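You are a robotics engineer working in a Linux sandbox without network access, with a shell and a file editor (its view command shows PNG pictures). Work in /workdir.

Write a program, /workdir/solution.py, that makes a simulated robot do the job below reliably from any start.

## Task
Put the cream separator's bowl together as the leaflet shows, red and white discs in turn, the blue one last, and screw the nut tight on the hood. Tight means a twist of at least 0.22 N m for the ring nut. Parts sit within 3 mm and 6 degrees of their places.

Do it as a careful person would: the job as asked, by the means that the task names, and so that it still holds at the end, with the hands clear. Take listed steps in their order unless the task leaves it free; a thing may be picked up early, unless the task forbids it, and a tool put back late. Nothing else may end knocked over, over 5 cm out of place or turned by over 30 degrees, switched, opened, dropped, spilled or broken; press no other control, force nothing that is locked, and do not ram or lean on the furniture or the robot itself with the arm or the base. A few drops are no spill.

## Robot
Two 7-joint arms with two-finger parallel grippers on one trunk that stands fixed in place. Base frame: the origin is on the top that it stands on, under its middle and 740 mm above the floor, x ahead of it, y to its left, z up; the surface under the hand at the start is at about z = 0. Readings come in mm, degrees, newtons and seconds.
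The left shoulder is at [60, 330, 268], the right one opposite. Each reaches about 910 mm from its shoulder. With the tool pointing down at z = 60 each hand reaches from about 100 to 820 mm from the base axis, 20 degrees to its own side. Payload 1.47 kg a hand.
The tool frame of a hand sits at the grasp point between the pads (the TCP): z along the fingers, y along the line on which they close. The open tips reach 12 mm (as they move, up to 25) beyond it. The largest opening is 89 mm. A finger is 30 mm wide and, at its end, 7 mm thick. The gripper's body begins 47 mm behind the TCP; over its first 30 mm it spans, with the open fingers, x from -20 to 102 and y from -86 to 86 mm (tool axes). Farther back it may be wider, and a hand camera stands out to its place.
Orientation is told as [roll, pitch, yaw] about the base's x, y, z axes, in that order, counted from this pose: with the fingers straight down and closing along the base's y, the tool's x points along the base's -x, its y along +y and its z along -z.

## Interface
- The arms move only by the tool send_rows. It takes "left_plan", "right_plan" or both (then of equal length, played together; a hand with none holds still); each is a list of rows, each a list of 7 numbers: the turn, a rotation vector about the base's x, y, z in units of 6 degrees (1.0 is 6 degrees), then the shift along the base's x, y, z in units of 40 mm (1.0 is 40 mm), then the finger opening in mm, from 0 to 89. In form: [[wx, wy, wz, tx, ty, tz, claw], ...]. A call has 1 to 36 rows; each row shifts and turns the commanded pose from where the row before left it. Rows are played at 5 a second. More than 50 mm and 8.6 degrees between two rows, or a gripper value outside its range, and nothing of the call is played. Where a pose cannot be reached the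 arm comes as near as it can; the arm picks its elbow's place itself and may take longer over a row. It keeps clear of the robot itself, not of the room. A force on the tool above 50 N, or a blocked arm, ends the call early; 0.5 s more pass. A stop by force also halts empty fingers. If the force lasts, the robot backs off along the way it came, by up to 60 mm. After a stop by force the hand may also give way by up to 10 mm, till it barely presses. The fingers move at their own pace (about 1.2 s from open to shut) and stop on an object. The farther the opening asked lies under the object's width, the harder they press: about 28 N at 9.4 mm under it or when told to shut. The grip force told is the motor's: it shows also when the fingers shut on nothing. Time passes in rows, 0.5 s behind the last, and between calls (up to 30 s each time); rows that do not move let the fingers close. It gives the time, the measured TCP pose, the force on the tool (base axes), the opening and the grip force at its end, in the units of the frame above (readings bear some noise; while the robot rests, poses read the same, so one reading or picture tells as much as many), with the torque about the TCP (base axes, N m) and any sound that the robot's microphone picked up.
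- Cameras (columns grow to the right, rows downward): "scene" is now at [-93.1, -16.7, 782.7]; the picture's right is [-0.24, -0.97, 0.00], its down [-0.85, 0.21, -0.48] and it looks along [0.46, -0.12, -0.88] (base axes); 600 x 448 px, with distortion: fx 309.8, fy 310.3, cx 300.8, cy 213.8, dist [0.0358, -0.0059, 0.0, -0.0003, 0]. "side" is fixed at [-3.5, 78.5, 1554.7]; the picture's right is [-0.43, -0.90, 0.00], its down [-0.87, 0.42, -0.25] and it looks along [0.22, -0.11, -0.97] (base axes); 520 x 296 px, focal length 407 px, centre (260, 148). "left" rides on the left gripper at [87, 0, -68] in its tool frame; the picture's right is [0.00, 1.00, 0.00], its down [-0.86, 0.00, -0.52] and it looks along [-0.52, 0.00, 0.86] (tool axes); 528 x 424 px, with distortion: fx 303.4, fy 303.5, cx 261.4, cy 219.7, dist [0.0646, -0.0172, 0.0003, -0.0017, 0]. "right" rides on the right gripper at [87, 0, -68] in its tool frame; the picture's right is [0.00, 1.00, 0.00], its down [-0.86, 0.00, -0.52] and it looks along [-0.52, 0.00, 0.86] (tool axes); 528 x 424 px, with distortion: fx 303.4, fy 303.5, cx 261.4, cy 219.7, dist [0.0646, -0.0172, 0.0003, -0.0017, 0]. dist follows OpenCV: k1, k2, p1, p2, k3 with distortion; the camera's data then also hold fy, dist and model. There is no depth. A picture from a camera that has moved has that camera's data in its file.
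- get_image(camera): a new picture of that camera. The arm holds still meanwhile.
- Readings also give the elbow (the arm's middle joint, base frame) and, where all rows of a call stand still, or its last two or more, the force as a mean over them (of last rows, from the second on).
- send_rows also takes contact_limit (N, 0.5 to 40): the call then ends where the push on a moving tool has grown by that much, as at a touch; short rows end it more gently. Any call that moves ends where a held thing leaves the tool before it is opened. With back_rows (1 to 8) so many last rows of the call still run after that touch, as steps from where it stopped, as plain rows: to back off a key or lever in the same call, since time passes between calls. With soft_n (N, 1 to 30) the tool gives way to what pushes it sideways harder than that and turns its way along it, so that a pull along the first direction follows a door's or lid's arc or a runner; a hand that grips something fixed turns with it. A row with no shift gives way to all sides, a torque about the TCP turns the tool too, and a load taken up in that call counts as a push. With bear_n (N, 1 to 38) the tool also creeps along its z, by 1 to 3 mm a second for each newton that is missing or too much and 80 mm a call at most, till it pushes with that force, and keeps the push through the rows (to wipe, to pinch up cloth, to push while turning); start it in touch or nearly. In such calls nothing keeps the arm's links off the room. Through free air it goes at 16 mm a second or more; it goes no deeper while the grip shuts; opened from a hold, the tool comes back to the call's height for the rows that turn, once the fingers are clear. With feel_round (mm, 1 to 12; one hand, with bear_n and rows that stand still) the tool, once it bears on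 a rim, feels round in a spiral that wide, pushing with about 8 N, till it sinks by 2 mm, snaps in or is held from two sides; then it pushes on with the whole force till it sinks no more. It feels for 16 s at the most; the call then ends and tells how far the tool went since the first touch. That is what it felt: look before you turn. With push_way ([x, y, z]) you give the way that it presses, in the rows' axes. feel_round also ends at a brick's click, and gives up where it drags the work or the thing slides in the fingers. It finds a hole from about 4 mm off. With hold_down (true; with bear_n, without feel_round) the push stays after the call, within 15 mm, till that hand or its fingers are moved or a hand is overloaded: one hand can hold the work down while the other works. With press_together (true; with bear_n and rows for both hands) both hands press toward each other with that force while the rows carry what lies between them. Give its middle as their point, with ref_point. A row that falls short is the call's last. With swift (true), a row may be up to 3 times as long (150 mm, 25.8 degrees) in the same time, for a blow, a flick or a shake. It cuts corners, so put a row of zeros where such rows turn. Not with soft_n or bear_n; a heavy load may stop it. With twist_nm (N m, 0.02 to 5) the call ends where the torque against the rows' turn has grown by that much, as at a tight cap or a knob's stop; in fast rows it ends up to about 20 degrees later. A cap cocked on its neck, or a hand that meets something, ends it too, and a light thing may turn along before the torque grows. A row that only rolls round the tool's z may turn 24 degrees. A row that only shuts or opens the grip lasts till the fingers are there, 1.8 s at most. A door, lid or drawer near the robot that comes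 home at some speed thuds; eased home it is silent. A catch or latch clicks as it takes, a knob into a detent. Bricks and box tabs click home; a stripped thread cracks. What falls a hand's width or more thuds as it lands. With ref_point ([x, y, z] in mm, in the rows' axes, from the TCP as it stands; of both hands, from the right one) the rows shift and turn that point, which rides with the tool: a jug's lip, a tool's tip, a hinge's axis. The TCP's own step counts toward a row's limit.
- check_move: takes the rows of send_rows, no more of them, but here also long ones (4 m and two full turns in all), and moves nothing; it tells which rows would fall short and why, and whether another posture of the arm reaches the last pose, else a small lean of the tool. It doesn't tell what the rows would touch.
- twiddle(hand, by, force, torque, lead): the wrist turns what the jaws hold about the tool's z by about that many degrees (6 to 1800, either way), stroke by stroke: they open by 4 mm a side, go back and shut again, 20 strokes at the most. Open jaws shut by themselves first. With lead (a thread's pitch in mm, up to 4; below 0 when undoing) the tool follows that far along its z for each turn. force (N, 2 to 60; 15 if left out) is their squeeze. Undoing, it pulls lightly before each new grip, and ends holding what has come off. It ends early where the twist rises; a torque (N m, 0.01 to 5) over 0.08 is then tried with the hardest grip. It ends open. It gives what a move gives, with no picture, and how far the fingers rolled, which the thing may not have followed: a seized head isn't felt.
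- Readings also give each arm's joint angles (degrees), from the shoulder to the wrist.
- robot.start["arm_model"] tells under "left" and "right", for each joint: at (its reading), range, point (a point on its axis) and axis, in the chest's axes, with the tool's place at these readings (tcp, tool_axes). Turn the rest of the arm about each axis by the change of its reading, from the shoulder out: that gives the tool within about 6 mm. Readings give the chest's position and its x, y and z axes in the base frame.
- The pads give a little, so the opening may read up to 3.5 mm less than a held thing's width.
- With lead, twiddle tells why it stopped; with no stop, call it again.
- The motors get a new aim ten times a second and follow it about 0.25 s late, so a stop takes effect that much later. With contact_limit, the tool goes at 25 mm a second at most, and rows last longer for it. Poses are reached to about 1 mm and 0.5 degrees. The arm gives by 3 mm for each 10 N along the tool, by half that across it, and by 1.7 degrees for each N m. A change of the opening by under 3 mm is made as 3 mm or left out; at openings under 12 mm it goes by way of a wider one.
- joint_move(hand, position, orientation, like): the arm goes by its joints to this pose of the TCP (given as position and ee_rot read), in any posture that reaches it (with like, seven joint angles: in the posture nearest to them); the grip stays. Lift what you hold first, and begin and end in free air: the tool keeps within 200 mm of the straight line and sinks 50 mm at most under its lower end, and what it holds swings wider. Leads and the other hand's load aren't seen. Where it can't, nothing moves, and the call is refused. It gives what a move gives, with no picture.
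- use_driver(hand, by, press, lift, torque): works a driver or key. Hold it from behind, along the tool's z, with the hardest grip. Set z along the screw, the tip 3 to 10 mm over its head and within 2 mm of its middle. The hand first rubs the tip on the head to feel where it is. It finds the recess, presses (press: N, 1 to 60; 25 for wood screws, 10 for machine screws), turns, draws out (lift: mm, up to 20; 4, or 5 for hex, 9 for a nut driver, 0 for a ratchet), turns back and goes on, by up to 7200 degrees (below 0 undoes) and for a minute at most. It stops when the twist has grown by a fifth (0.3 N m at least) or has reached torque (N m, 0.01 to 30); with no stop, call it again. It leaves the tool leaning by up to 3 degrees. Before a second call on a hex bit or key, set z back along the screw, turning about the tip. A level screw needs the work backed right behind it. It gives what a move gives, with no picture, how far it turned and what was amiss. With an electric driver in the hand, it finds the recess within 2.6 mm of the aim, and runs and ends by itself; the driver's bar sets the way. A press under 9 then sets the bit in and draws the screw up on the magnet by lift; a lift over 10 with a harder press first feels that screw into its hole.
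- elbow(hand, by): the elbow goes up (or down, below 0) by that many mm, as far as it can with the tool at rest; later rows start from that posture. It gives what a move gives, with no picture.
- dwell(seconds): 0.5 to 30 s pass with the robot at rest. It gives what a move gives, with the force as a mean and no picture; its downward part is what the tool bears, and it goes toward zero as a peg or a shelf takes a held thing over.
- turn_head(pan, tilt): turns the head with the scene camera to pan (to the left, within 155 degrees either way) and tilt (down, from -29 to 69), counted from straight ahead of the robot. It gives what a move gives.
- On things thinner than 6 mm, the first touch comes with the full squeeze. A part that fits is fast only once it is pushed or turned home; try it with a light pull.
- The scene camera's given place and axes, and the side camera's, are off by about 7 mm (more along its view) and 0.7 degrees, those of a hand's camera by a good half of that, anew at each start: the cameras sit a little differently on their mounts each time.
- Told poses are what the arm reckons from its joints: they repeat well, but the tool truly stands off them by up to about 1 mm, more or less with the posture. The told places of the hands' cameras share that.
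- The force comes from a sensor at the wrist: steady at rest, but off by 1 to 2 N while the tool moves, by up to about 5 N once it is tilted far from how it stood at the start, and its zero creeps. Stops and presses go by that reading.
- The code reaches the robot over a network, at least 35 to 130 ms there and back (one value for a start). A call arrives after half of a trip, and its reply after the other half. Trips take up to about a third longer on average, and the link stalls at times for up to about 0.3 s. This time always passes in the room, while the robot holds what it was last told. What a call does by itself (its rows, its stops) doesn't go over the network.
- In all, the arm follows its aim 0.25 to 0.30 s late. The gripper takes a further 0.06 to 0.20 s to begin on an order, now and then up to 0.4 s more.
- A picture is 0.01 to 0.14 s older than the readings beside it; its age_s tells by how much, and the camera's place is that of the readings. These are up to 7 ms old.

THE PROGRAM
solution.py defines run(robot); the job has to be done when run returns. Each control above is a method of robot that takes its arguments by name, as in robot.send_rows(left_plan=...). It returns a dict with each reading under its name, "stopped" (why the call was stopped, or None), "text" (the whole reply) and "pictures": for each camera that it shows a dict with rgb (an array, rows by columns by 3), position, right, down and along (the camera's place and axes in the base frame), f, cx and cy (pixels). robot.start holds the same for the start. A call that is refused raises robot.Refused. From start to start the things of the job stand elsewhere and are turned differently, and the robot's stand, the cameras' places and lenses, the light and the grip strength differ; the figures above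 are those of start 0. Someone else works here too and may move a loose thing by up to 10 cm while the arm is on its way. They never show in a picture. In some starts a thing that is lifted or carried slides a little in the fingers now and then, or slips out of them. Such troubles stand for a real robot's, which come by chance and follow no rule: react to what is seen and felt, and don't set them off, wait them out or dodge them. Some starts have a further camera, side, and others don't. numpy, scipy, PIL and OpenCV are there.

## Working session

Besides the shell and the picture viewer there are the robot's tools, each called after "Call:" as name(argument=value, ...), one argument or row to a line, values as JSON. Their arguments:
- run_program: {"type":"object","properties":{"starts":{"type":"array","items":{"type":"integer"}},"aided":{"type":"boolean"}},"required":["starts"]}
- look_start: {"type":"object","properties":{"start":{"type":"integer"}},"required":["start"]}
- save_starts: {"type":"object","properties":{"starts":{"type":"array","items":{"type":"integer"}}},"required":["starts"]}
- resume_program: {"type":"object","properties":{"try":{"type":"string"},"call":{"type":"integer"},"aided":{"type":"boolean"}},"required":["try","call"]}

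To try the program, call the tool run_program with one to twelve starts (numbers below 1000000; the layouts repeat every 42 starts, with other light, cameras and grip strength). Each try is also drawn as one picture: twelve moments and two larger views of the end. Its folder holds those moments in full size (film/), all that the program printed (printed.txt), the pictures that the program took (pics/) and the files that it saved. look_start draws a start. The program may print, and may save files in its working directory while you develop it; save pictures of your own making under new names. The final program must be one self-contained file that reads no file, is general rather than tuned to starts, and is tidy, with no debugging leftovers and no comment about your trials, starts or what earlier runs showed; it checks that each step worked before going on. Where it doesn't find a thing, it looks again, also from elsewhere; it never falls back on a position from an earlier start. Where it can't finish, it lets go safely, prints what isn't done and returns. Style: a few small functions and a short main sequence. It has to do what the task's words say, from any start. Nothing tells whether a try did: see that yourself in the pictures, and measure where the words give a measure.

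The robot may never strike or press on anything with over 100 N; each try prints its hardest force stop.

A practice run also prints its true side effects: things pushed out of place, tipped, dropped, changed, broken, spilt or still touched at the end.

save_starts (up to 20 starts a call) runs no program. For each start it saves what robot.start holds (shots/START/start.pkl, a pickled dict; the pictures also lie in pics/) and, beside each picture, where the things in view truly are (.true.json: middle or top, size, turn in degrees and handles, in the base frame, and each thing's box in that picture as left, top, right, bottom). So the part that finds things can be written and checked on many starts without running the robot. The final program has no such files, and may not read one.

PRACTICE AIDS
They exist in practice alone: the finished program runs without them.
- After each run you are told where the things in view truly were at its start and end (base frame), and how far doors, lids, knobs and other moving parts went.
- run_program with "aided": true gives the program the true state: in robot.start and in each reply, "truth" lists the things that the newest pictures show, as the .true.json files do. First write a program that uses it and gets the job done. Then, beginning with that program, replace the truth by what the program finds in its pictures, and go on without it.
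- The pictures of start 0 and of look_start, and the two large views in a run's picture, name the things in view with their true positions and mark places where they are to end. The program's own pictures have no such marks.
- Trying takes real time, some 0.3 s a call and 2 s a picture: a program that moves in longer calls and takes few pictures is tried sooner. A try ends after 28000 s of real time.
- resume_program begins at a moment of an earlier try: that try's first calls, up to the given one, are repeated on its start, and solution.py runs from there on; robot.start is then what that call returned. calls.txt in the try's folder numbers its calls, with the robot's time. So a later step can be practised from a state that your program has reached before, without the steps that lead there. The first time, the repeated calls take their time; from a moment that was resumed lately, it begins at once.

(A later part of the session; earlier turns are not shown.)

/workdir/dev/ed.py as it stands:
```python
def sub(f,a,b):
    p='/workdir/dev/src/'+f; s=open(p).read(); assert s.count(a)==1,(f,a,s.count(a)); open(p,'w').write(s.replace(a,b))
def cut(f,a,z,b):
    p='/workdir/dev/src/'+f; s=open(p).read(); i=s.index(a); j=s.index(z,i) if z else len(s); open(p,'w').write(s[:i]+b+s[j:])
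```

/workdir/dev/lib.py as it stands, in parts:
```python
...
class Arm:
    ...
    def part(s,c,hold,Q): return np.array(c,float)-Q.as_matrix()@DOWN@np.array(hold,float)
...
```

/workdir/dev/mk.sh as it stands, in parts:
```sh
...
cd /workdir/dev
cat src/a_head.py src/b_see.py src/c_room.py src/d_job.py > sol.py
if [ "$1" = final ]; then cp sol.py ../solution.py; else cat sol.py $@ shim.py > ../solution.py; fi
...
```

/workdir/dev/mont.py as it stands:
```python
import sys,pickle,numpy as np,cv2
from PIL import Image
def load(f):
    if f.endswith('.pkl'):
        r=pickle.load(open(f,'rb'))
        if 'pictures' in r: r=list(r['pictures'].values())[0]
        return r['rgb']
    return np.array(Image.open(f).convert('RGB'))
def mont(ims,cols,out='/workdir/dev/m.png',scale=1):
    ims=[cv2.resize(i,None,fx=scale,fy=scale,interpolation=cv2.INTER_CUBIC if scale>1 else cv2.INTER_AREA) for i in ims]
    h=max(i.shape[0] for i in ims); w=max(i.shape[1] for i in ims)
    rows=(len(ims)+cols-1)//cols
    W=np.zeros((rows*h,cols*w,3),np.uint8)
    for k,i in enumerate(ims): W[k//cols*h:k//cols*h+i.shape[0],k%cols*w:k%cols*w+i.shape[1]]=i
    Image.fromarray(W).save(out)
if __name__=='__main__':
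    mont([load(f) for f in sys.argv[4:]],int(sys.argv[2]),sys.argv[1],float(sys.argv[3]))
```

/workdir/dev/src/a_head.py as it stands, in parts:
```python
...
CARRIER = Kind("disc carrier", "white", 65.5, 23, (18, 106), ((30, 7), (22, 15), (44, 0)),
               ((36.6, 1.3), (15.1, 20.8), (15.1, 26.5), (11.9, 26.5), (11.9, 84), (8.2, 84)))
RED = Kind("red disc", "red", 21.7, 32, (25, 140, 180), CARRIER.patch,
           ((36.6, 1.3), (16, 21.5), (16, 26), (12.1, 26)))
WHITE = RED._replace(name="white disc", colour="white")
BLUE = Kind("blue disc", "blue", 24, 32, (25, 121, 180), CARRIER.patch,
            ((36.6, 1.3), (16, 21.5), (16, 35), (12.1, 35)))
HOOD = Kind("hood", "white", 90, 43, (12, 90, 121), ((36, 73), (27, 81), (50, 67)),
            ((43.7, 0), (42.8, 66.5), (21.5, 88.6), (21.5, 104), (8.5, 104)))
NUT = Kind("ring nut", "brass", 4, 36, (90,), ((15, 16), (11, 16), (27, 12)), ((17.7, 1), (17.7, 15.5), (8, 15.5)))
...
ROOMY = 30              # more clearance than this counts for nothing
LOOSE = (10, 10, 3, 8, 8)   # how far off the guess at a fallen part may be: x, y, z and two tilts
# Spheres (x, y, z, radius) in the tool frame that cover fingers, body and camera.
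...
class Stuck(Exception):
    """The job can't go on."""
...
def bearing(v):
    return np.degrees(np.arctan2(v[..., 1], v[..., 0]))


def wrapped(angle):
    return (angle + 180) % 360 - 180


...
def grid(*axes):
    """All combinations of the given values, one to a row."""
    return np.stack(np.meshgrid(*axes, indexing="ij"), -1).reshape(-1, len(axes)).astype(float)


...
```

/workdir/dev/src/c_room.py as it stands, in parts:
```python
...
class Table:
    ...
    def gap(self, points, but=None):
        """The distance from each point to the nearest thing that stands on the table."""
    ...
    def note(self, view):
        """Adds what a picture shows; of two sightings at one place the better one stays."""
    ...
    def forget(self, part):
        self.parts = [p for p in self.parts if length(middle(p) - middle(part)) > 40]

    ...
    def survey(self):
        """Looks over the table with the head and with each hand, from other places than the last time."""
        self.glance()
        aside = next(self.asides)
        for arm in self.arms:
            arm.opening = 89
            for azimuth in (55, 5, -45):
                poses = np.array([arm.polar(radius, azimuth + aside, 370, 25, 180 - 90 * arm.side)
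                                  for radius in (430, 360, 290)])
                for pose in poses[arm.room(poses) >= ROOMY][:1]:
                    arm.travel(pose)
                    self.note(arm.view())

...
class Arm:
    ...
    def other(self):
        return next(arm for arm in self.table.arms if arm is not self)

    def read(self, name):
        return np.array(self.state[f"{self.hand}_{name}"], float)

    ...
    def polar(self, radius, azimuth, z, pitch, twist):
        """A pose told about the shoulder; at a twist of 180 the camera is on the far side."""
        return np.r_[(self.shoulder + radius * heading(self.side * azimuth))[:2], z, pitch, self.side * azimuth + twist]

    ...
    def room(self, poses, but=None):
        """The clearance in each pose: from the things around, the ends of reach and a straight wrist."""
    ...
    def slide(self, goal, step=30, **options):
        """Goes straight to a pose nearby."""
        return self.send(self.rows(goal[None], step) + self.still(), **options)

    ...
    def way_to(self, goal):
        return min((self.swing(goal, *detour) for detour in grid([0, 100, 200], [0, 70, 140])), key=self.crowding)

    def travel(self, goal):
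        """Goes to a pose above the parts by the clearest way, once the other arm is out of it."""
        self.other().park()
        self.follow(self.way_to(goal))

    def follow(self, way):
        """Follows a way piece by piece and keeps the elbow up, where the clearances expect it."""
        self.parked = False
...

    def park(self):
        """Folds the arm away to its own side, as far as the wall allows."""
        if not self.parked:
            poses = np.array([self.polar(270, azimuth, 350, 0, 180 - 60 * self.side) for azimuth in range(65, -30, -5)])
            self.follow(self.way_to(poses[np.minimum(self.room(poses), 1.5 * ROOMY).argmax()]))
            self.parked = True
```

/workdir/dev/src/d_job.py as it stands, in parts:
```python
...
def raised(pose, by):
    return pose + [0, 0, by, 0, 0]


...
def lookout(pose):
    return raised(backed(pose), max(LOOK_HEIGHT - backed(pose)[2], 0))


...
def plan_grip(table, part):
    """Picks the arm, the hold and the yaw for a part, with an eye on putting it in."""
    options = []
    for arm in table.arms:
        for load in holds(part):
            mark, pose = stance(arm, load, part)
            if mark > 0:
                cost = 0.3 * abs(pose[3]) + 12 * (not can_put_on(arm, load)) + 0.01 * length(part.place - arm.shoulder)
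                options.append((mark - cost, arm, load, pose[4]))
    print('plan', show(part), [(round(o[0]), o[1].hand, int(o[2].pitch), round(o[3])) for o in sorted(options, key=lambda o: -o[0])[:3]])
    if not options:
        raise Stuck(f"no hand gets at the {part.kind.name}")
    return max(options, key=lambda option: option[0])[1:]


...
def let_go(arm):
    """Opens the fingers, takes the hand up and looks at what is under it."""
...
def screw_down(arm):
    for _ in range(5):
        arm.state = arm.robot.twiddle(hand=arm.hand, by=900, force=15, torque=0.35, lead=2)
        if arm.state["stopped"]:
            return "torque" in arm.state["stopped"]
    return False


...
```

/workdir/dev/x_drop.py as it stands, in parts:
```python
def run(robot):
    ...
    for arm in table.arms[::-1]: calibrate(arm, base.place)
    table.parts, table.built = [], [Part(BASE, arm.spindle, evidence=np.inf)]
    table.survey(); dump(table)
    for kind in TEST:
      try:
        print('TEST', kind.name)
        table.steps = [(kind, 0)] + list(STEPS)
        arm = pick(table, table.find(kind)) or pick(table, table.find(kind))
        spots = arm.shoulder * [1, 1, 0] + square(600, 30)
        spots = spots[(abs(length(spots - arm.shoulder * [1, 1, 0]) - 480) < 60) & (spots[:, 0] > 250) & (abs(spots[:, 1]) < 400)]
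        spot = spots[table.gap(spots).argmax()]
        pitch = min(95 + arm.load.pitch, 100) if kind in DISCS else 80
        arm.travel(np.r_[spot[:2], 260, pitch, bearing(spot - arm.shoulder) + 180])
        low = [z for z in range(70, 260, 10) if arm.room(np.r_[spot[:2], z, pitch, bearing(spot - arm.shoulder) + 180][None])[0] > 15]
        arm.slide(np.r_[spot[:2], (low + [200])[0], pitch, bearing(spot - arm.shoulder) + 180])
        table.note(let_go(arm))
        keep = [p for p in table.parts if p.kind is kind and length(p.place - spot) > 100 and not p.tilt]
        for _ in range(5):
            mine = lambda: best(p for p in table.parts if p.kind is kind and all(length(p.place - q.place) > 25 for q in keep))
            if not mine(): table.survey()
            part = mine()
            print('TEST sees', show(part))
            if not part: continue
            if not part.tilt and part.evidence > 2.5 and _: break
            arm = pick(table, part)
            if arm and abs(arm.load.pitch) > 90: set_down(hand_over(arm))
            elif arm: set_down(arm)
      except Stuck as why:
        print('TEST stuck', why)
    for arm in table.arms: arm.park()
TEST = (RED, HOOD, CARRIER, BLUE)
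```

```bash
cd /workdir/dev && W=250 ./lg 015_start0 | sed -n '/^TEST sees red disc \[424/,/^TEST hood/p' | grep -v 'park>follow'; W=250 ./lg 015_start0 | sed -n '/^TEST hood/,$p' | grep -E 'TEST|^plan|^seen|^last|^offer|^set|let_go>view|look_closely|STOP|fall'
```

```text
TEST sees red disc [424.1 253.4 25.7] tilt 180 lean 99 ev 3.9
plan red disc [424.1 253.4 25.7] tilt 180 lean 99 ev 3.9 [(7, 'left', 180, 88), (3, 'left', 165, 88), (3, 'left', -165, 268)]
[89] pick>travel>follow t170 l [347.8 472.6 274.8] [0.2 0. 136.7] F [0.5 -0.3 -0.2] w 88.7 J [-1 -33 -21 137 -12 75 -58] E [-59 347 540] 
[90] pick>travel>follow t172 l [423.7 253.6 199.2] [-0.1 -0.2 88.2] F [-0.2 0. 0.2] w 88.7 J [22 -17 -10 139 -4 58 -77] E [29 352 563] 
[91] pick>look_closely>view p023 [('ribbed disc', [427, 252, 13], 180, 0)]
seen red disc [426. 252. 27.] tilt 180 lean 46 ev 3.7
[92] pick>grip>slide t179 l [426.9 252.9 76.5] [0. 0.1 87.9] F [-0.2 0.1 0.1] w 88.7 J [22 -2 -11 148 0 34 -80] E [102 323 563] 
[93] pick>grip>view p024 [('ribbed disc', [427, 252, 13], 180, 0)]
last look red disc [426.2 252.3 27.6] tilt 180 lean 82 ev 4.3
[94] pick>grip>slide t181 l [425.6 252.6 30.8] [0. 0.1 87.9] F [-0.3 -0.3 0.] w 88.7 J [22 6 -10 149 3 25 -82] E [138 308 554] 
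[95] pick>grip>set_fingers t183 l [425.6 252.6 31.1] [0. 0.1 87.9] F [-0.3 -0.3 1.] w 70.5 J [22 6 -10 149 3 25 -82] E [138 308 554] 
[96] pick>lift>slide t184 l [425.5 252.7 39.4] [0. 0.1 87.9] F [0.2 0. -0.1] w 70.5 J [22 4 -10 149 2 27 -82] E [131 311 557] 
[97] pick>lift>slide t186 l [425.8 252.2 167.8] [0. 0.1 87.9] F [0.1 0.2 0.] w 70.5 J [21 -14 -9 142 -3 52 -78] E [44 345 565] 
offer red disc [260. 0. 330.] tilt 90 lean -90 ev 0.0 (np.float64(30.19767528149591), array([260. , 3.5, 329.8, 90. , 90.])) (np.float64(30.27129468136455), array([260. , -46.3, 330. , 90. , 270.]))
[98] hand_over>travel>follow t190 l [362.7 101.9 255.4] [0.5 48.5 89.4] F [-0.3 -1.2 -0.9] w 70.5 J [40 -31 -22 151 46 51 -100] E [-11 414 544] 
[99] hand_over>travel>follow t192 l [259.5 3.2 330.4] [-177.9 90. -87.3] F [-0.6 -1.9 -1.] w 70.5 J [58 -47 -24 168 105 47 -136] E [-17 495 504] 
[100] hand_over>follow t195 r [322.7 -373.8 339.6] [-0.1 47.4 -134.9] F [0.2 0. -0.3] w 88.7 J [9 -74 -36 156 4 65 -58] E [-202 -401 390] 
[101] hand_over>follow t196 r [322.9 -374. 339.3] [-0.1 47.4 -135.] F [0.3 0. -0.3] w 88.7 J [-39 -55 -8 152 41 83 -94] E [-107 -203 479] 
[102] hand_over>follow t199 r [259.3 -160.7 329.7] [166.4 90. 76.3] F [0.5 0. -1.3] w 88.7 J [-10 -45 -16 170 68 101 -126] E [-112 -315 510] 
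[103] hand_over>grip>slide t202 r [259.9 -111. 330.5] [166.5 90. 76.4] F [0.3 -0.1 -1.5] w 50.0 J [-5 -50 -6 173 82 95 -124] E [-129 -320 498] 
[104] hand_over>grip>view p025 []
last look red disc [259.3 0.2 329.6] tilt 89 lean -89 ev 3.1
[105] hand_over>grip>slide t205 r [260.1 -45.8 330.6] [13.1 89. -75.7] F [0.3 0.2 -1.4] w 50.0 J [5 -48 8 172 99 85 -124] E [-123 -338 503] 
[106] hand_over>grip>set_fingers t207 r [260.3 -46.2 330.6] [17.6 89. -71.3] F [0.5 -0.5 -1.3] w 30.8 J [5 -48 8 172 99 85 -124] E [-123 -338 502] 
[107] hand_over>release>set_fingers t208 l [259.4 3.7 330.1] [26.3 90. 116.7] F [0.1 -2.3 0.] w 88.7 J [58 -47 -24 168 105 47 -136] E [-17 495 503] 
[108] hand_over>slide t210 l [258.1 117.8 329.8] [29.6 90. 120.1] F [0.1 -2.4 0.1] w 88.7 J [23 -60 -31 175 70 71 -117] E [-141 446 454] 
set down [309.3 -59.9 46.4 0. 227.3] [31, 31, 31, 31, 31, 31, 30, 31, 31, 26, 18, 16, -10, 31, 31, 30, 29, 30, 22, 32, 23, 30, 30, 30, 31]
[111] set_down>travel>follow t218 r [286.5 -52.7 266.4] [0.2 41.5 -112.5] F [-0.3 0. -0.5] w 30.8 J [-3 -66 37 162 74 63 -72] E [-189 -285 425] 
[112] set_down>travel>follow t220 r [286.7 -52.5 266.9] [0.1 41.5 -112.5] F [0.1 0.2 -0.3] w 30.8 J [35 -52 12 165 46 34 -54] E [-108 -434 490] 
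[113] set_down>travel>follow t222 r [309.8 -60. 212.2] [0.1 0.3 -132.8] F [0. 0.2 0.1] w 30.8 J [8 -23 36 138 15 62 -13] E [-21 -311 554] 
[114] set_down>slide t230 r [309.7 -60.1 44.8] [-0.2 0.1 -132.8] F [0.1 0.1 0.6] w 30.4 J [5 3 42 150 -4 28 3] E [111 -291 559] STOP CONTACT
[115] let_go>release>set_fingers t231 r [309.6 -60. 44.8] [-0.2 0.1 -132.7] F [0.1 0.1 0.] w 47.7 J [5 3 42 150 -4 28 3] E [111 -291 559] 
[116] set_down>let_go>slide t233 r [309. -59.5 220.3] [-0.2 0.1 -132.7] F [0. 0.2 -0.1] w 47.7 J [9 -24 34 137 15 63 -13] E [-21 -313 554] 
[117] set_down>let_go>set_fingers t234 r [309.1 -59.5 220.2] [-0.2 0.1 -132.7] F [0.1 0.2 -0.1] w 88.7 J [9 -24 34 137 15 63 -13] E [-21 -313 554] 
[118] set_down>let_go>view p026 [('ribbed disc', [311, -60, 13], 0, 0)]
TEST sees red disc [309.6 -59.3 0.] ev 4.5
TEST hood
TEST hood
plan hood [433.5 -312.4 0.] ev 4.5 [(28, 'right', 0, 183), (23, 'right', -15, 183), (21, 'right', 15, 163)]
[120] pick>look_closely>view p027 [('bowl hood', [434, -313, 52], 0, 0)]
seen hood [434.2 -312.7 0.] ev 4.6
last look hood [433.3 -313. 0.] ev -inf
[125] pick>let_go>view p029 []
plan hood [397.8 -390.4 0.] ev 4.3 [(28, 'right', 0, 170), (24, 'right', -15, 170), (22, 'right', 15, 190)]
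[127] pick>look_closely>view p030 [('bowl hood', [399, -391, 52], 0, 0)]
seen hood [398.7 -390.2 0.] ev 3.9
last look hood [398.5 -390.2 0.] ev 4.3
[140] let_go>view p032 []
TEST sees None
TEST sees hood [561.3 -0.7 44.1] tilt 90 lean -89 ev 1.3
plan hood [561.3 -0.7 44.1] tilt 90 lean -89 ev 1.3 []
TEST stuck no hand gets at the hood
TEST disc carrier
plan disc carrier [447.9 -24.8 0.] ev 4.5 [(25, 'right', 0, 208), (25, 'left', 0, 148), (20, 'right', 15, 188)]
[190] pick>look_closely>view p047 [('disc carrier', [448, -25, 42], 0, 0)]
seen disc carrier [447.4 -24.5 0.] ev 4.5
last look disc carrier [447.3 -24.8 0.] ev 4.8
[203] let_go>view p049 []
TEST sees disc carrier [510.4 41.5 0.] ev 4.6
plan disc carrier [510.4 41.5 0.] ev 4.6 [(1, 'right', 15, 320), (1, 'right', 0, 140), (0, 'left', 0, 137)]
[207] pick>look_closely>view p050 [('disc carrier', [513, 42, 42], 0, 0)]
seen disc carrier [513.2 41.9 0.] ev 4.7
last look disc carrier [512.8 42.2 0.] ev 4.0
[215] pick>let_go>view p052 [('disc carrier', [513, 42, 42], 0, 0)]
TEST sees disc carrier [512.7 42.3 0.] ev 3.8
TEST blue disc
plan blue disc [584.4 213.2 0.] ev 4.6 [(25, 'left', 0, 167), (21, 'left', -15, 167), (19, 'left', 15, 207)]
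[222] pick>look_closely>view p053 [('cream disc', [585, 213, 18], 0, 0)]
seen blue disc [584.4 213.5 0.] ev 4.9
last look blue disc [584. 213.4 0.] ev 3.9
[236] let_go>view p055 []
TEST sees blue disc [707.1 379.1 35.] tilt 180 lean 1 ev 3.7
plan blue disc [707.1 379.1 35.] tilt 180 lean 1 ev 3.7 [(3, 'left', 165, 334), (-2, 'left', 153, 324), (-5, 'left', -125, 214)]
[281] pick>look_closely>view p063 []
seen None
TEST sees blue disc [742.3 396.8 0.] ev 2.3
plan blue disc [742.3 396.8 0.] ev 2.3 [(-12, 'left', -27, 336)]
[328] pick>look_closely>view p071 []
seen None
TEST sees blue disc [708.4 380.7 34.9] tilt 180 lean 121 ev 3.0
plan blue disc [708.4 380.7 34.9] tilt 180 lean 121 ev 3.0 [(3, 'left', 165, 334), (-3, 'left', 153, 324), (-5, 'left', -125, 214)]
[366] pick>look_closely>view p079 []
seen None
TEST sees blue disc [706.4 379.4 35.3] tilt 180 lean -20 ev 2.5
plan blue disc [706.4 379.4 35.3] tilt 180 lean -20 ev 2.5 [(3, 'left', 165, 334), (-2, 'left', 153, 324), (-5, 'left', -125, 214)]
[411] pick>look_closely>view p087 []
seen None
TEST sees blue disc [742.3 397. 0.] ev 2.6
```

View /workdir/runs/015_start0/film.png

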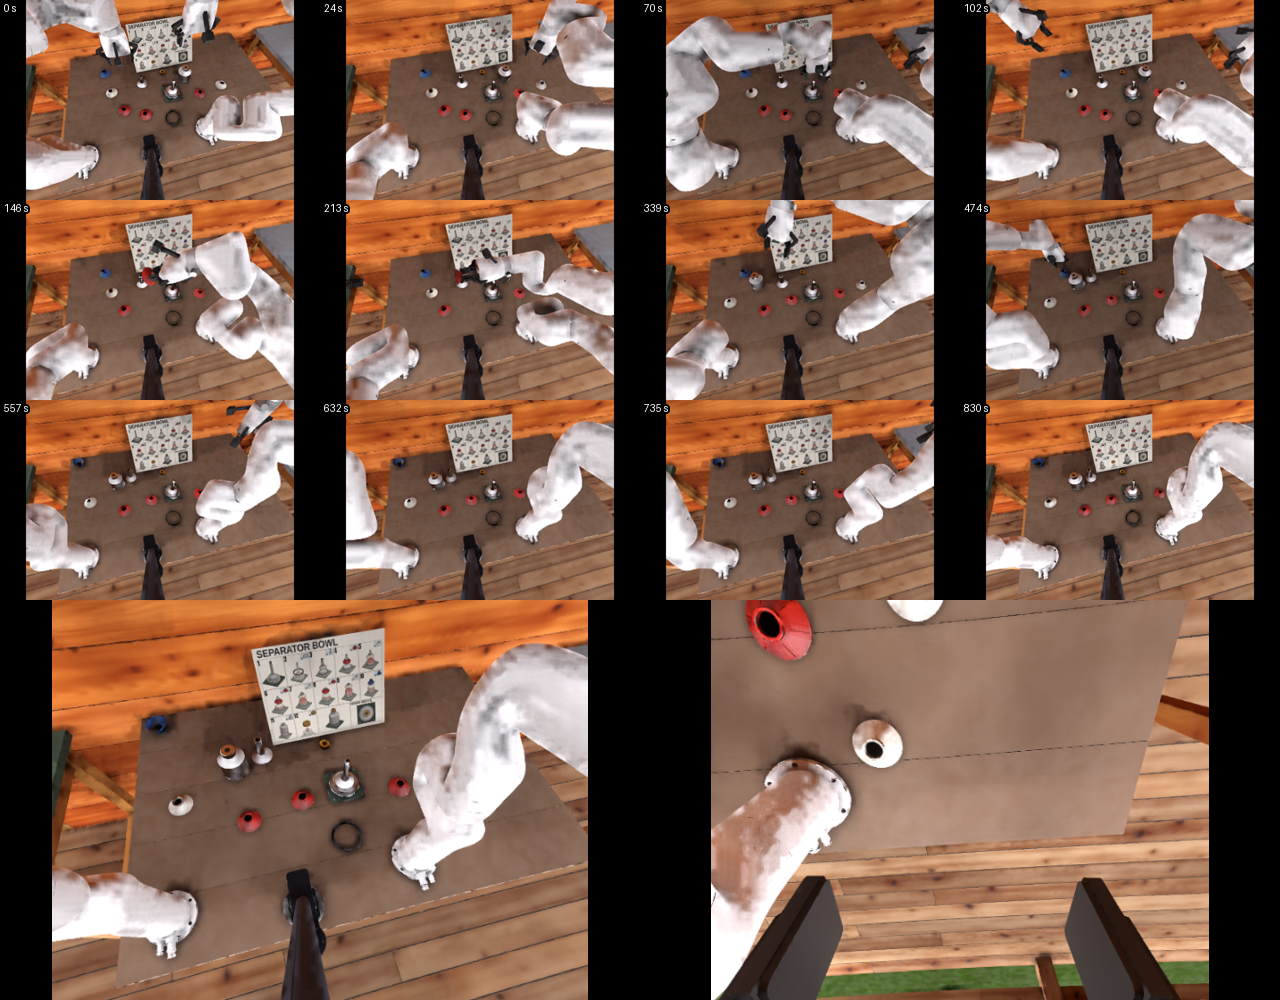

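```bash
cd /workdir/dev && W=250 ./lg 015_start0 '^\[(20[5-9]|21[0-5]|27[7-9]|28[01]|32[5-8])\]'; python3 mont.py m.png 3 0.8 ../runs/015_start0/p0{50,51,63,71}_*.pkl
```

```text
[205] pick>travel>follow t443 r [481.5 12.1 200.7] [-0.1 20.6 -48.7] F [-0.2 0.4 -0.4] w 88.7 J [33 64 -14 27 -147 -95 76] E [307 -185 350] right hand out of reach, approached as far as the arm can: row 7 (row 7: joint 6 at its end (1 is at the shoul
[206] pick>travel>follow t444 r [481.7 12. 201.1] [0. 20.6 -48.7] F [-0.2 0.3 -0.5] w 88.7 J [33 64 -14 27 -147 -95 76] E [307 -186 350] right hand out of reach, approached as far as the arm can: row 1
[207] pick>look_closely>view p050 [('disc carrier', [513, 42, 42], 0, 0)]
[208] pick>grip>slide t447 r [483.6 13.7 193.8] [0.4 19.7 -47.7] F [-0.1 0.4 -0.4] w 41.2 J [34 64 -15 28 -148 -94 75] E [306 -184 351] right hand out of reach, approached as far as the arm can: row 1 (row 1: joint 6 at its end (1 is at the shoulder)
[209] pick>grip>view p051 [('disc carrier', [513, 42, 42], 0, 0)]
[210] pick>grip>slide t448 r [485.3 16.6 180.6] [0.8 19.3 -46.8] F [-0.2 0.4 -0.4] w 41.2 J [34 65 -15 28 -148 -92 74] E [306 -182 345] right hand out of reach, approached as far as the arm can: row 1 (row 1: joint 6 at its end (1 is at the shoulder)
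[211] pick>grip>set_fingers t450 r [485.4 16.9 180.6] [0.7 19.3 -46.8] F [0. 0.4 -0.4] w 8.7 J [34 66 -15 25 -148 -94 74] E [308 -182 339] 
[212] let_go>release>set_fingers t451 r [485.4 16.9 180.6] [0.7 19.3 -46.8] F [-0.1 0.4 -0.5] w 38.8 J [34 66 -15 25 -148 -94 74] E [308 -182 339] 
[213] pick>let_go>slide t452 r [484.2 15.3 189.6] [0.7 19.3 -46.8] F [-0.1 0.3 -0.3] w 38.8 J [34 66 -15 25 -148 -94 75] E [307 -183 343] right hand out of reach, approached as far as the arm can: row 1 (row 1: joint 6 at its end (1 is at the shoulde
[214] pick>let_go>set_fingers t454 r [484.2 15.4 189.9] [0.7 19.3 -46.8] F [-0.1 0.3 -0.4] w 88.7 J [34 66 -15 25 -148 -94 75] E [307 -183 343] 
[215] pick>let_go>view p052 [('disc carrier', [513, 42, 42], 0, 0)]
[277] pick>travel>follow t563 l [339.8 605.9 298.7] [-0.2 -5.2 -124.5] F [0. -0.5 0.] w 88.3 J [-176 -43 92 88 -139 -95 153] E [265 367 480] left hand out of reach, approached as far as the arm can: row 1
[278] pick>travel>follow t564 l [349. 602.9 296.2] [-0.4 -4.8 -121.9] F [0.1 -0.4 0.] w 88.3 J [-175 -44 92 87 -138 -95 156] E [270 364 476] left hand out of reach, approached as far as the arm can: row 1 (row 1: joint 1, 6 at its end (1 is at the sh
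[279] pick>travel>follow t565 l [348.9 602.9 296.1] [-0.3 -4.8 -121.9] F [0. -0.5 -0.2] w 88.3 J [-175 -44 92 87 -138 -95 156] E [270 364 477] left hand out of reach, approached as far as the arm can: row 1
[280] pick>travel>follow t566 l [378.6 590.4 287.4] [0.2 -5.7 -113.9] F [-0.2 -0.1 0.3] w 88.3 J [-176 -44 97 84 -137 -95 170] E [273 366 473] left hand out of reach, approached as far as the arm can: row 2 (row 2: joint 1, 6 at its end (1 is at the 
[281] pick>look_closely>view p063 []
[325] pick>travel>follow t635 l [474.8 504.7 293.6] [-0.1 -5.4 -140.3] F [-0.6 -0.5 0.] w 88.3 J [-175 -41 122 66 -147 -95 174] E [276 357 471] left hand out of reach, approached as far as the arm can: row 1
[326] pick>travel>follow t636 l [477.3 503.5 291.9] [-0.1 -5.4 -138.8] F [-0.2 -0.5 0.3] w 88.3 J [-175 -42 122 66 -146 -95 175] E [278 357 469] left hand out of reach, approached as far as the arm can: row 1 (row 1: joint 1, 6, 7 at its end (1 is at
[327] pick>travel>follow t637 l [477.3 503.5 291.8] [-0.1 -5.4 -138.8] F [-0.3 -0.2 0.5] w 88.3 J [-175 -41 122 66 -146 -95 175] E [278 357 469] left hand out of reach, approached as far as the arm can: row 1
[328] pick>look_closely>view p071 []
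```

View /workdir/dev/m.png

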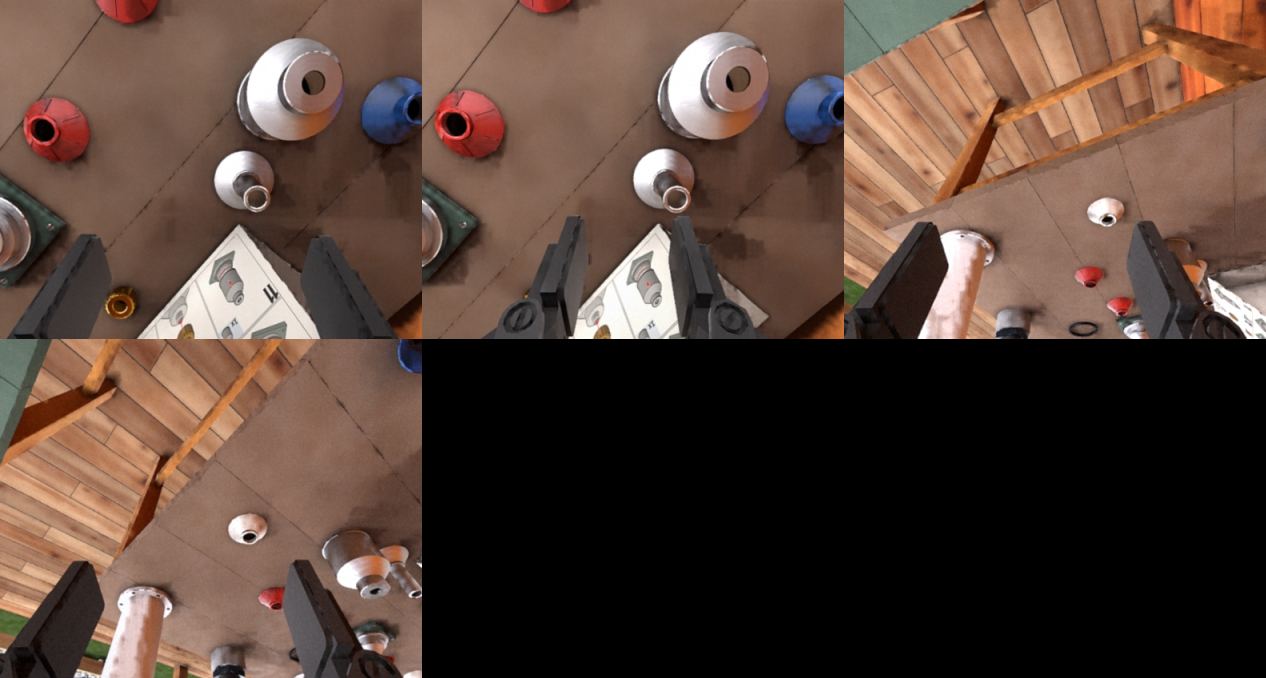

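```bash
cd /workdir/dev && W=170 ./lg 015_start0 '^\[(13[3-9]|14[0-6]|19[6-9]|20[0-4]|22[89]|23[0-9]|24[0-1])\]' | sed -E 's/ F \[[^]]*\]//'
```

```text
[133] pick>lift>slide t266 r [398.7 -390.3 279.5] [-0.1 0.2 170.] w 44.1 J [-22 -27 10 134 5 73 -5] E [-16 -289 553] 
[134] travel>follow t269 r [461.2 -157.3 408.4] [-0.2 44.5 -157.] w 44.1 J [1 -41 18 140 25 36 -18] E [-93 -315 523] 
[135] travel>follow t272 r [390.6 60.6 260.] [1.4 80.1 -128.9] w 43.5 J [84 13 -36 157 -3 -68 8] E [103 -225 543] 
[136] slide t273 r [390.4 60.1 199.6] [-0.2 80.2 -130.5] w 43.5 J [80 30 -32 154 -1 -80 16] E [119 -152 499] 
[137] let_go>release>set_fingers t274 r [390.3 60. 200.5] [-0.3 80.2 -130.6] w 59.3 J [80 30 -33 154 -1 -80 16] E [119 -153 500] heard: thud
[138] let_go>slide t275 r [389.7 59.9 219.5] [-0.2 80.2 -130.5] w 59.3 J [81 25 -34 155 -2 -76 14] E [114 -174 516] 
[139] let_go>set_fingers t277 r [389.8 60. 219.5] [-0.2 80.2 -130.5] w 88.7 J [81 25 -34 155 -2 -76 14] E [114 -174 516] 
[140] let_go>view p032 []
[141] glance>park>follow t280 r [374.1 -308.5 341.2] [-0.2 48.4 -152.2] w 88.7 J [20 -74 -25 165 -8 42 -22] E [-186 -442 393] 
[142] glance>park>follow t283 r [173.8 -573.8 351.] [-0.2 0. 175.1] w 88.7 J [-3 -55 -34 129 -28 100 -24] E [-158 -346 470] 
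[143] glance>park>follow t284 r [174.5 -574.5 350.2] [-0.2 -0.1 175.1] w 88.7 J [-46 -42 -12 131 -8 90 -50] E [-56 -226 522] 
[144] survey>glance>head_view p033 
[145] survey>travel>follow t293 l [297.7 588.1 360.] [-0.2 12.3 152.2] w 88.7 J [-30 -29 -19 122 3 82 -75] E [-33 297 549] 
[146] survey>travel>follow t295 l [432.1 544.4 369.9] [0. 25. 120.1] w 88.7 J [-16 -8 -25 104 21 88 -102] E [61 353 565] 
[196] pick>lift>slide t425 r [447.2 -25. 255.4] [-0.2 0.1 -152.] w 22.4 J [25 3 13 108 -1 68 11] E [117 -290 557] 
[197] travel>follow t428 r [358.1 -76.3 327.1] [0.2 39.9 -144.8] w 22.4 J [31 -46 10 155 7 31 1] E [-97 -413 507] 
[198] travel>follow t430 r [419.8 -0.1 259.5] [0.2 79.8 -137.4] w 22.4 J [43 8 -1 162 0 -69 0] E [128 -267 551] 
[199] slide t432 r [420.2 0.3 199.8] [-1.5 80. -139.1] w 22.4 J [43 24 0 158 0 -82 0] E [184 -215 513] 
[200] let_go>release>set_fingers t433 r [420. 0.3 200.1] [0.9 80.3 -136.7] w 38.8 J [43 25 0 158 0 -83 0] E [184 -214 513] heard: thud
[201] let_go>slide t434 r [419.8 0.3 220.3] [-1.5 80. -139.1] w 38.8 J [43 19 0 159 0 -78 0] E [166 -232 528] 
[202] let_go>set_fingers t436 r [419.8 0.4 220.2] [-1.5 80. -139.1] w 88.7 J [43 19 0 159 0 -78 0] E [166 -232 528] 
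[203] let_go>view p049 []
[204] pick>travel>follow t441 r [394.6 -43.8 209.4] [0.2 45.6 -86.1] w 88.7 J [25 15 -15 121 -118 -58 56] E [177 -290 539] 
[228] pick>lift>slide t482 l [585.5 213.2 213.3] [0.4 -0.2 167.4] w 31.5 J [-1 14 15 102 -4 64 2] E [182 319 540] 
[229] travel>follow t485 l [480.7 269.5 375.5] [0.2 45. 172.2] w 31.5 J [-2 -42 9 148 13 29 -10] E [-95 317 522] 
[230] travel>follow t487 l [569.8 300.5 260.5] [-176.3 85. 0.5] w 31.5 J [21 29 -19 150 2 -93 9] E [239 279 500] 
[231] travel>follow t488 l [569.8 300.6 260.4] [-176.7 85. 0.1] w 31.5 J [19 29 -16 150 2 -93 7] E [240 285 501] left hand out of reach, approached as fa
[232] slide t490 l [570.3 299.6 199.9] [-179.9 84.8 -3.5] w 31.5 J [56 66 -56 147 18 -95 52] E [252 122 361] 
[233] let_go>release>set_fingers t491 l [570.3 299.8 199.8] [-180. 84.8 -3.5] w 47.7 J [56 66 -55 147 18 -95 51] E [252 122 361] heard: thud
[234] let_go>slide t492 l [570.1 299.6 220.3] [-179.9 84.8 -3.5] w 47.7 J [58 62 -59 148 15 -94 51] E [243 123 380] 
[235] let_go>set_fingers t494 l [570.1 299.6 220.2] [180. 84.8 -3.6] w 88.3 J [58 62 -59 148 15 -94 51] E [243 123 380] 
[236] let_go>view p055 []
[237] glance>park>follow t497 l [392.5 531.8 285.6] [-0.3 46.6 -179.3] w 88.3 J [46 34 -122 140 -100 -76 66] E [192 259 525] 
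[238] glance>park>follow t500 l [173.1 575.2 350.5] [0. 0. -174.8] w 88.3 J [24 36 -125 111 -151 -91 79] E [213 310 523] 
[239] survey>glance>head_view p056 
[240] survey>travel>follow t504 l [306.6 682.5 370.4] [0. 24.8 144.9] w 88.3 J [-75 27 12 63 -161 -95 82] E [116 498 507] 
[241] survey>travel>follow t505 l [306.7 682.3 370.3] [0. 24.8 144.9] w 88.3 J [-75 26 12 63 -161 -95 82] E [116 498 507] left hand out of reach, approac
```

```bash
cd /workdir/dev && cat > /tmp/e.py <<'E'
import sys; sys.path.insert(0,'/workdir/dev')
from ed import *
sub('c_room.py','''        self.other().park()
        self.follow(self.way_to(goal))
''','''        self.other().park()
        if self.bent_back():
            self.park()
        self.follow(self.way_to(goal))
''')
cut('c_room.py','    def park(',None,'''    def bent_back(self):
        return self.read("joint angles")[5] < 0

    def park(self):
        """Folds the arm away to its own side, as far as the wall allows, and there rights a wrist that is bent back."""
        if not self.parked:
            poses = np.array([self.polar(270, azimuth, 350, 0, 180 - 60 * self.side) for azimuth in range(65, -30, -5)])
            goal = poses[np.minimum(self.room(poses), 1.5 * ROOMY).argmax()]
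            self.follow(self.way_to(goal))
            if self.bent_back():
                self.state = self.robot.joint_move(hand=self.hand, position=goal[:3].tolist(), like=PARKED_JOINTS,
                                                   orientation=[0, 0, float(wrapped(goal[4]))])
            self.parked = True


''')
sub('a_head.py','LOOSE = (','PARKED_JOINTS = [-45, -42, -10, 130, -8, 90, -50]\nLOOSE = (')
sub('d_job.py','''    if not options:
        raise Stuck(f"no hand gets at the {part.kind.name}")
    return max(options, key=lambda option: option[0])[1:]
''','''    return max(options, key=lambda option: option[0], default=[None] * 4)[1:]
''')
sub('d_job.py','''    arm.opening = 89
    arm.travel(lookout(''','''    if not arm:
        table.forget(part)
        return None
    arm.opening = 89
    arm.travel(lookout(''')
E
python3 /tmp/e.py; python3 - <<'E'
p='/workdir/dev/x_drop.py'; s=open(p).read()
i=s.index("        spots = arm.shoulder"); j=s.index("        for _ in range(5)")
s=s[:i]+'''        keep = [p for p in table.parts if p.kind is kind]
        opts = []
        for spot in sorted(grid(range(200, 520, 40), range(-400, 401, 40), [0]), key=lambda s: -table.gap(s))[:14]:
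            for z in (90, 130, 170, 220):
                P = np.array([np.r_[spot[:2], z, PITCH.get(kind, 90), bearing(spot - arm.shoulder) + tw] for tw in range(60, 301, 20)])
                r = arm.room(P); opts.append((min(r.max(), 20) * 10 - z + table.gap(spot), P[r.argmax()]))
        pose = max(opts, key=lambda o: o[0])[1]
        arm.travel(raised(pose, 260 - pose[2])); arm.slide(pose)
        table.note(let_go(arm))
'''+s[j:]
s=s.replace("and part.evidence > 2.5 and _: break","and part.evidence > 3.5: break").replace("TEST = (RED, HOOD, CARRIER, BLUE)","TEST = (HOOD, CARRIER, BLUE, NUT, WHITE)\nPITCH = {}")
s=s.replace("    for arm in table.arms: arm.park()","    arm = table.arms[0]; arm.travel(arm.polar(450, -20, 300, 85, 180)); arm.follow(arm.way_to(arm.polar(400, -20, 300, 0, 280))); arm.travel(arm.polar(400, -40, 300, 0, 180))\n    for arm in table.arms: arm.park()")
open(p,'w').write(s)
E
./mk.sh x_drop.py
```

```text
905 sol.py
```

Call:
run_program(
  starts=[0,7],
  aided=true,
)

```text
start 0: the program crashed; ended at 1062 s after 476 calls; force stops 0; side effects: bowl hood on the floor; bowl disc4 is still touched; picture: runs/016_start0/film.png
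truly, at the start (base frame, mm): sealing ring middle [162.0, -162.0, 4.0], turned -108.0 degrees; disc carrier middle [448.0, -25.0, 42.0], turned -82.0 degrees; ribbed disc middle [222.0, -6.0, 13.0], turned -114.0 degrees; smooth disc middle [135.0, -455.0, 13.0], turned 30.0 degrees; ribbed disc middle [286.0, -374.0, 13.0], turned 72.0 degrees; smooth disc middle [421.0, 179.0, 13.0], turned 148.0 degrees; ribbed disc middle [278.0, 112.0, 13.0], turned -128.0 degrees; smooth disc middle [315.0, -539.0, 13.0], turned -64.0 degrees; cream disc middle [585.0, 213.0, 18.0], turned -146.0 degrees; bowl hood middle [434.0, -313.0, 52.0], turned 82.0 degrees; ring nut middle [503.0, -178.0, 8.0], turned 122.0 degrees; separator leaflet middle [648.0, -210.0, 133.0], turned -88.0 degrees
truly, at the end (base frame, mm): sealing ring middle [162.0, -162.0, 4.0], turned -108.0 degrees; disc carrier middle [429.0, -301.0, 42.0], turned -74.0 degrees; ribbed disc middle [222.0, -6.0, 13.0], turned -114.0 degrees; smooth disc middle [135.0, -455.0, 13.0], turned 30.0 degrees; ribbed disc middle [286.0, -374.0, 13.0], turned 72.0 degrees; smooth disc middle [262.0, 14.0, 331.0], turned -180.0 degrees; ribbed disc middle [278.0, 112.0, 13.0], turned -128.0 degrees; smooth disc middle [315.0, -539.0, 13.0], turned -64.0 degrees; cream disc middle [351.0, -60.0, 18.0], turned 26.0 degrees; bowl hood middle [320.0, 353.0, -696.0], turned -108.0 degrees; ring nut middle [391.0, 60.0, 8.0], turned 105.0 degrees
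 123 lean -53 ev 1.8
TEST sees hood [561.3  -0.7  44.1] tilt 90 lean -89 ev 1.6
TEST sees hood [533.8 -43.2  72.7] tilt 122 lean -1 ev 0.2
TEST sees hood [561.4  -0.7  44.2] tilt 90 lean -89 ev 1.6
TEST sees hood [561.3  -1.   44.2] tilt 90 lean -89 ev 0.2
TEST disc carrier
TEST sees None
TEST sees disc carrier [529.6 421.8  36.2] tilt 106 lean -154 ev 3.6
TEST sees disc carrier [ 426.1 -300.8    0. ] ev 5.5
TEST blue disc
TEST sees blue disc [446.7 270.9   0. ] ev 1.6
TEST sees blue disc [350.7 -59.2   0. ] ev 4.7
TEST ring nut
TEST sees ring nut [395.6 287.1   0. ] ev 3.4
TEST sees ring nut [390.   61.6   0. ] ev 2.1
TEST sees ring nut [390.2  59.9   0. ] ev 2.5
TEST sees ring nut [390.   60.9   0. ] ev 2.6
TEST sees ring nut [389.4  60.4   0. ] ev 2.3
TEST white disc
TEST sees white disc [  93.2 -791.8   14.5] tilt 14 lean -91 ev 3.5
TEST sees white disc [ -52.6 -720.5   25.3] tilt 169 lean -79 ev 0.3
TEST sees white disc [  23.5 -125.3   15.1] tilt 23 lean -175 ev 0.1
TEST sees white disc [429.5 136.8  25.3] tilt 180 lean 10 ev 2.8
Traceback (most recent call last):
  File "solution.py", line 986, in run
    _run(_Spy(robot))
    ~~~~^^^^^^^^^^^^^
  File "solution.py", line 936, in run
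    if arm and abs(arm.load.pitch) > 90: set_down(hand_over(arm))
                                         ~~~~~~~~^^^^^^^^^^^^^^^^
  File "solution.py", line 773, in set_down
    arm.travel(raised(goal, CARRY_HEIGHT))
    ~~~~~~~~~~^^^^^^^^^^^^^^^^^^^^^^^^^^^^
  File "solution.py", line 561, in travel
    self.other().park()
    ~~~~~~~~~~~~~~~~~^^
  File "solution.py", line 593, in park
    self.state = self.robot.joint_move(hand=self.hand, position=goal[:3].tolist(), like=PARKED_JOINTS,
                 ~~~~~~~~~~~~~~~~~~~~~^^^^^^^^^^^^^^^^^^^^^^^^^^^^^^^^^^^^^^^^^^^^^^^^^^^^^^^^^^^^^^^^
  File "solution.py", line 959, in call
    r = f(**k); s.calls += 1
Refused: it found no way there; nothing moved

start 7: the program ran to its end; ended at 1014 s after 474 calls; force stops 0; side effects: bowl nut on the floor; picture: runs/016_start7/film.png
truly, at the start (base frame, mm): sealing ring middle [270.0, -55.0, 4.0], turned 77.0 degrees; disc carrier middle [210.0, -182.0, 42.0], turned -2.0 degrees; ribbed disc middle [140.0, -28.0, 13.0], turned -12.0 degrees; smooth disc middle [218.0, -315.0, 13.0], turned 72.0 degrees; ribbed disc middle [493.0, -507.0, 13.0], turned 175.0 degrees; smooth disc middle [328.0, 85.0, 13.0], turned -92.0 degrees; ribbed disc middle [203.0, 144.0, 13.0], turned -145.0 degrees; smooth disc middle [357.0, -670.0, 13.0], turned 150.0 degrees; cream disc middle [466.0, 166.0, 18.0], turned 87.0 degrees; bowl hood middle [426.0, -75.0, 52.0], turned 44.0 degrees; ring nut middle [359.0, -359.0, 8.0], turned -107.0 degrees
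truly, at the end (base frame, mm): sealing ring middle [270.0, -55.0, 4.0], turned 77.0 degrees; disc carrier middle [456.0, 279.0, 22.0], turned -32.0 degrees; ribbed disc middle [140.0, -28.0, 13.0], turned -12.0 degrees; smooth disc middle [218.0, -315.0, 13.0], turned 72.0 degrees; ribbed disc middle [493.0, -507.0, 13.0], turned 175.0 degrees; smooth disc middle [389.0, 18.0, 13.0], turned 57.0 degrees; ribbed disc middle [203.0, 144.0, 13.0], turned -145.0 degrees; smooth disc middle [357.0, -670.0, 13.0], turned 150.0 degrees; cream disc middle [430.0, -100.0, 18.0], turned -15.0 degrees; bowl hood middle [425.0, -288.0, 52.0], turned -51.0 degrees
TEST hood
TEST sees hood [540.4 434.4  42.4] tilt 91 lean -155 ev 4.2
TEST sees hood [ 425.5 -288.2    0. ] ev 3.9
TEST disc carrier
TEST sees disc carrier [ -26.1 -754.6   16.8] tilt 22 lean -170 ev 0.8
TEST sees disc carrier [428.1 231.9  34.8] tilt 105 lean 57 ev 3.7
TEST sees disc carrier [431.9 242.5  34.6] tilt 106 lean 57 ev 3.7
TEST sees disc carrier [428.2 231.8  34.6] tilt 105 lean 57 ev 3.4
TEST sees disc carrier [435.1 244.1  32. ] tilt 105 lean 58 ev 3.7
TEST blue disc
TEST sees blue disc [425.  145.4   0. ] ev 3.3
TEST sees blue disc [ 428.3 -101.2    0. ] ev 4.6
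TEST ring nut
TEST sees ring nut [302.4 505.7  17.5] tilt 90 lean -156 ev 0.1
TEST sees ring nut [384.  449.   17.3] tilt 90 lean 135 ev 1.4
TEST sees ring nut [621.3 462.   17.8] tilt 91 lean 74 ev 1.0
TEST sees ring nut [487.8 538.4  17.5] tilt 90 lean -76 ev 2.0
TEST sees ring nut [320.1 614.   17.8] tilt 91 lean -126 ev 0.8
TEST white disc
TEST sees white disc [ -29.9 -696.5   17.9] tilt 27 lean 180 ev 2.8
TEST sees white disc [  97.  -786.6   17.8] tilt 14 lean -82 ev 0.8
TEST sees white disc [  12.9 -777.5   24.8] tilt 168 lean 87 ev 0.6
TEST sees white disc [469.2 293.1  15. ] tilt 30 lean 46 ev 3.3
TEST sees white disc [388.2  17.4   0. ] ev 4.9
```

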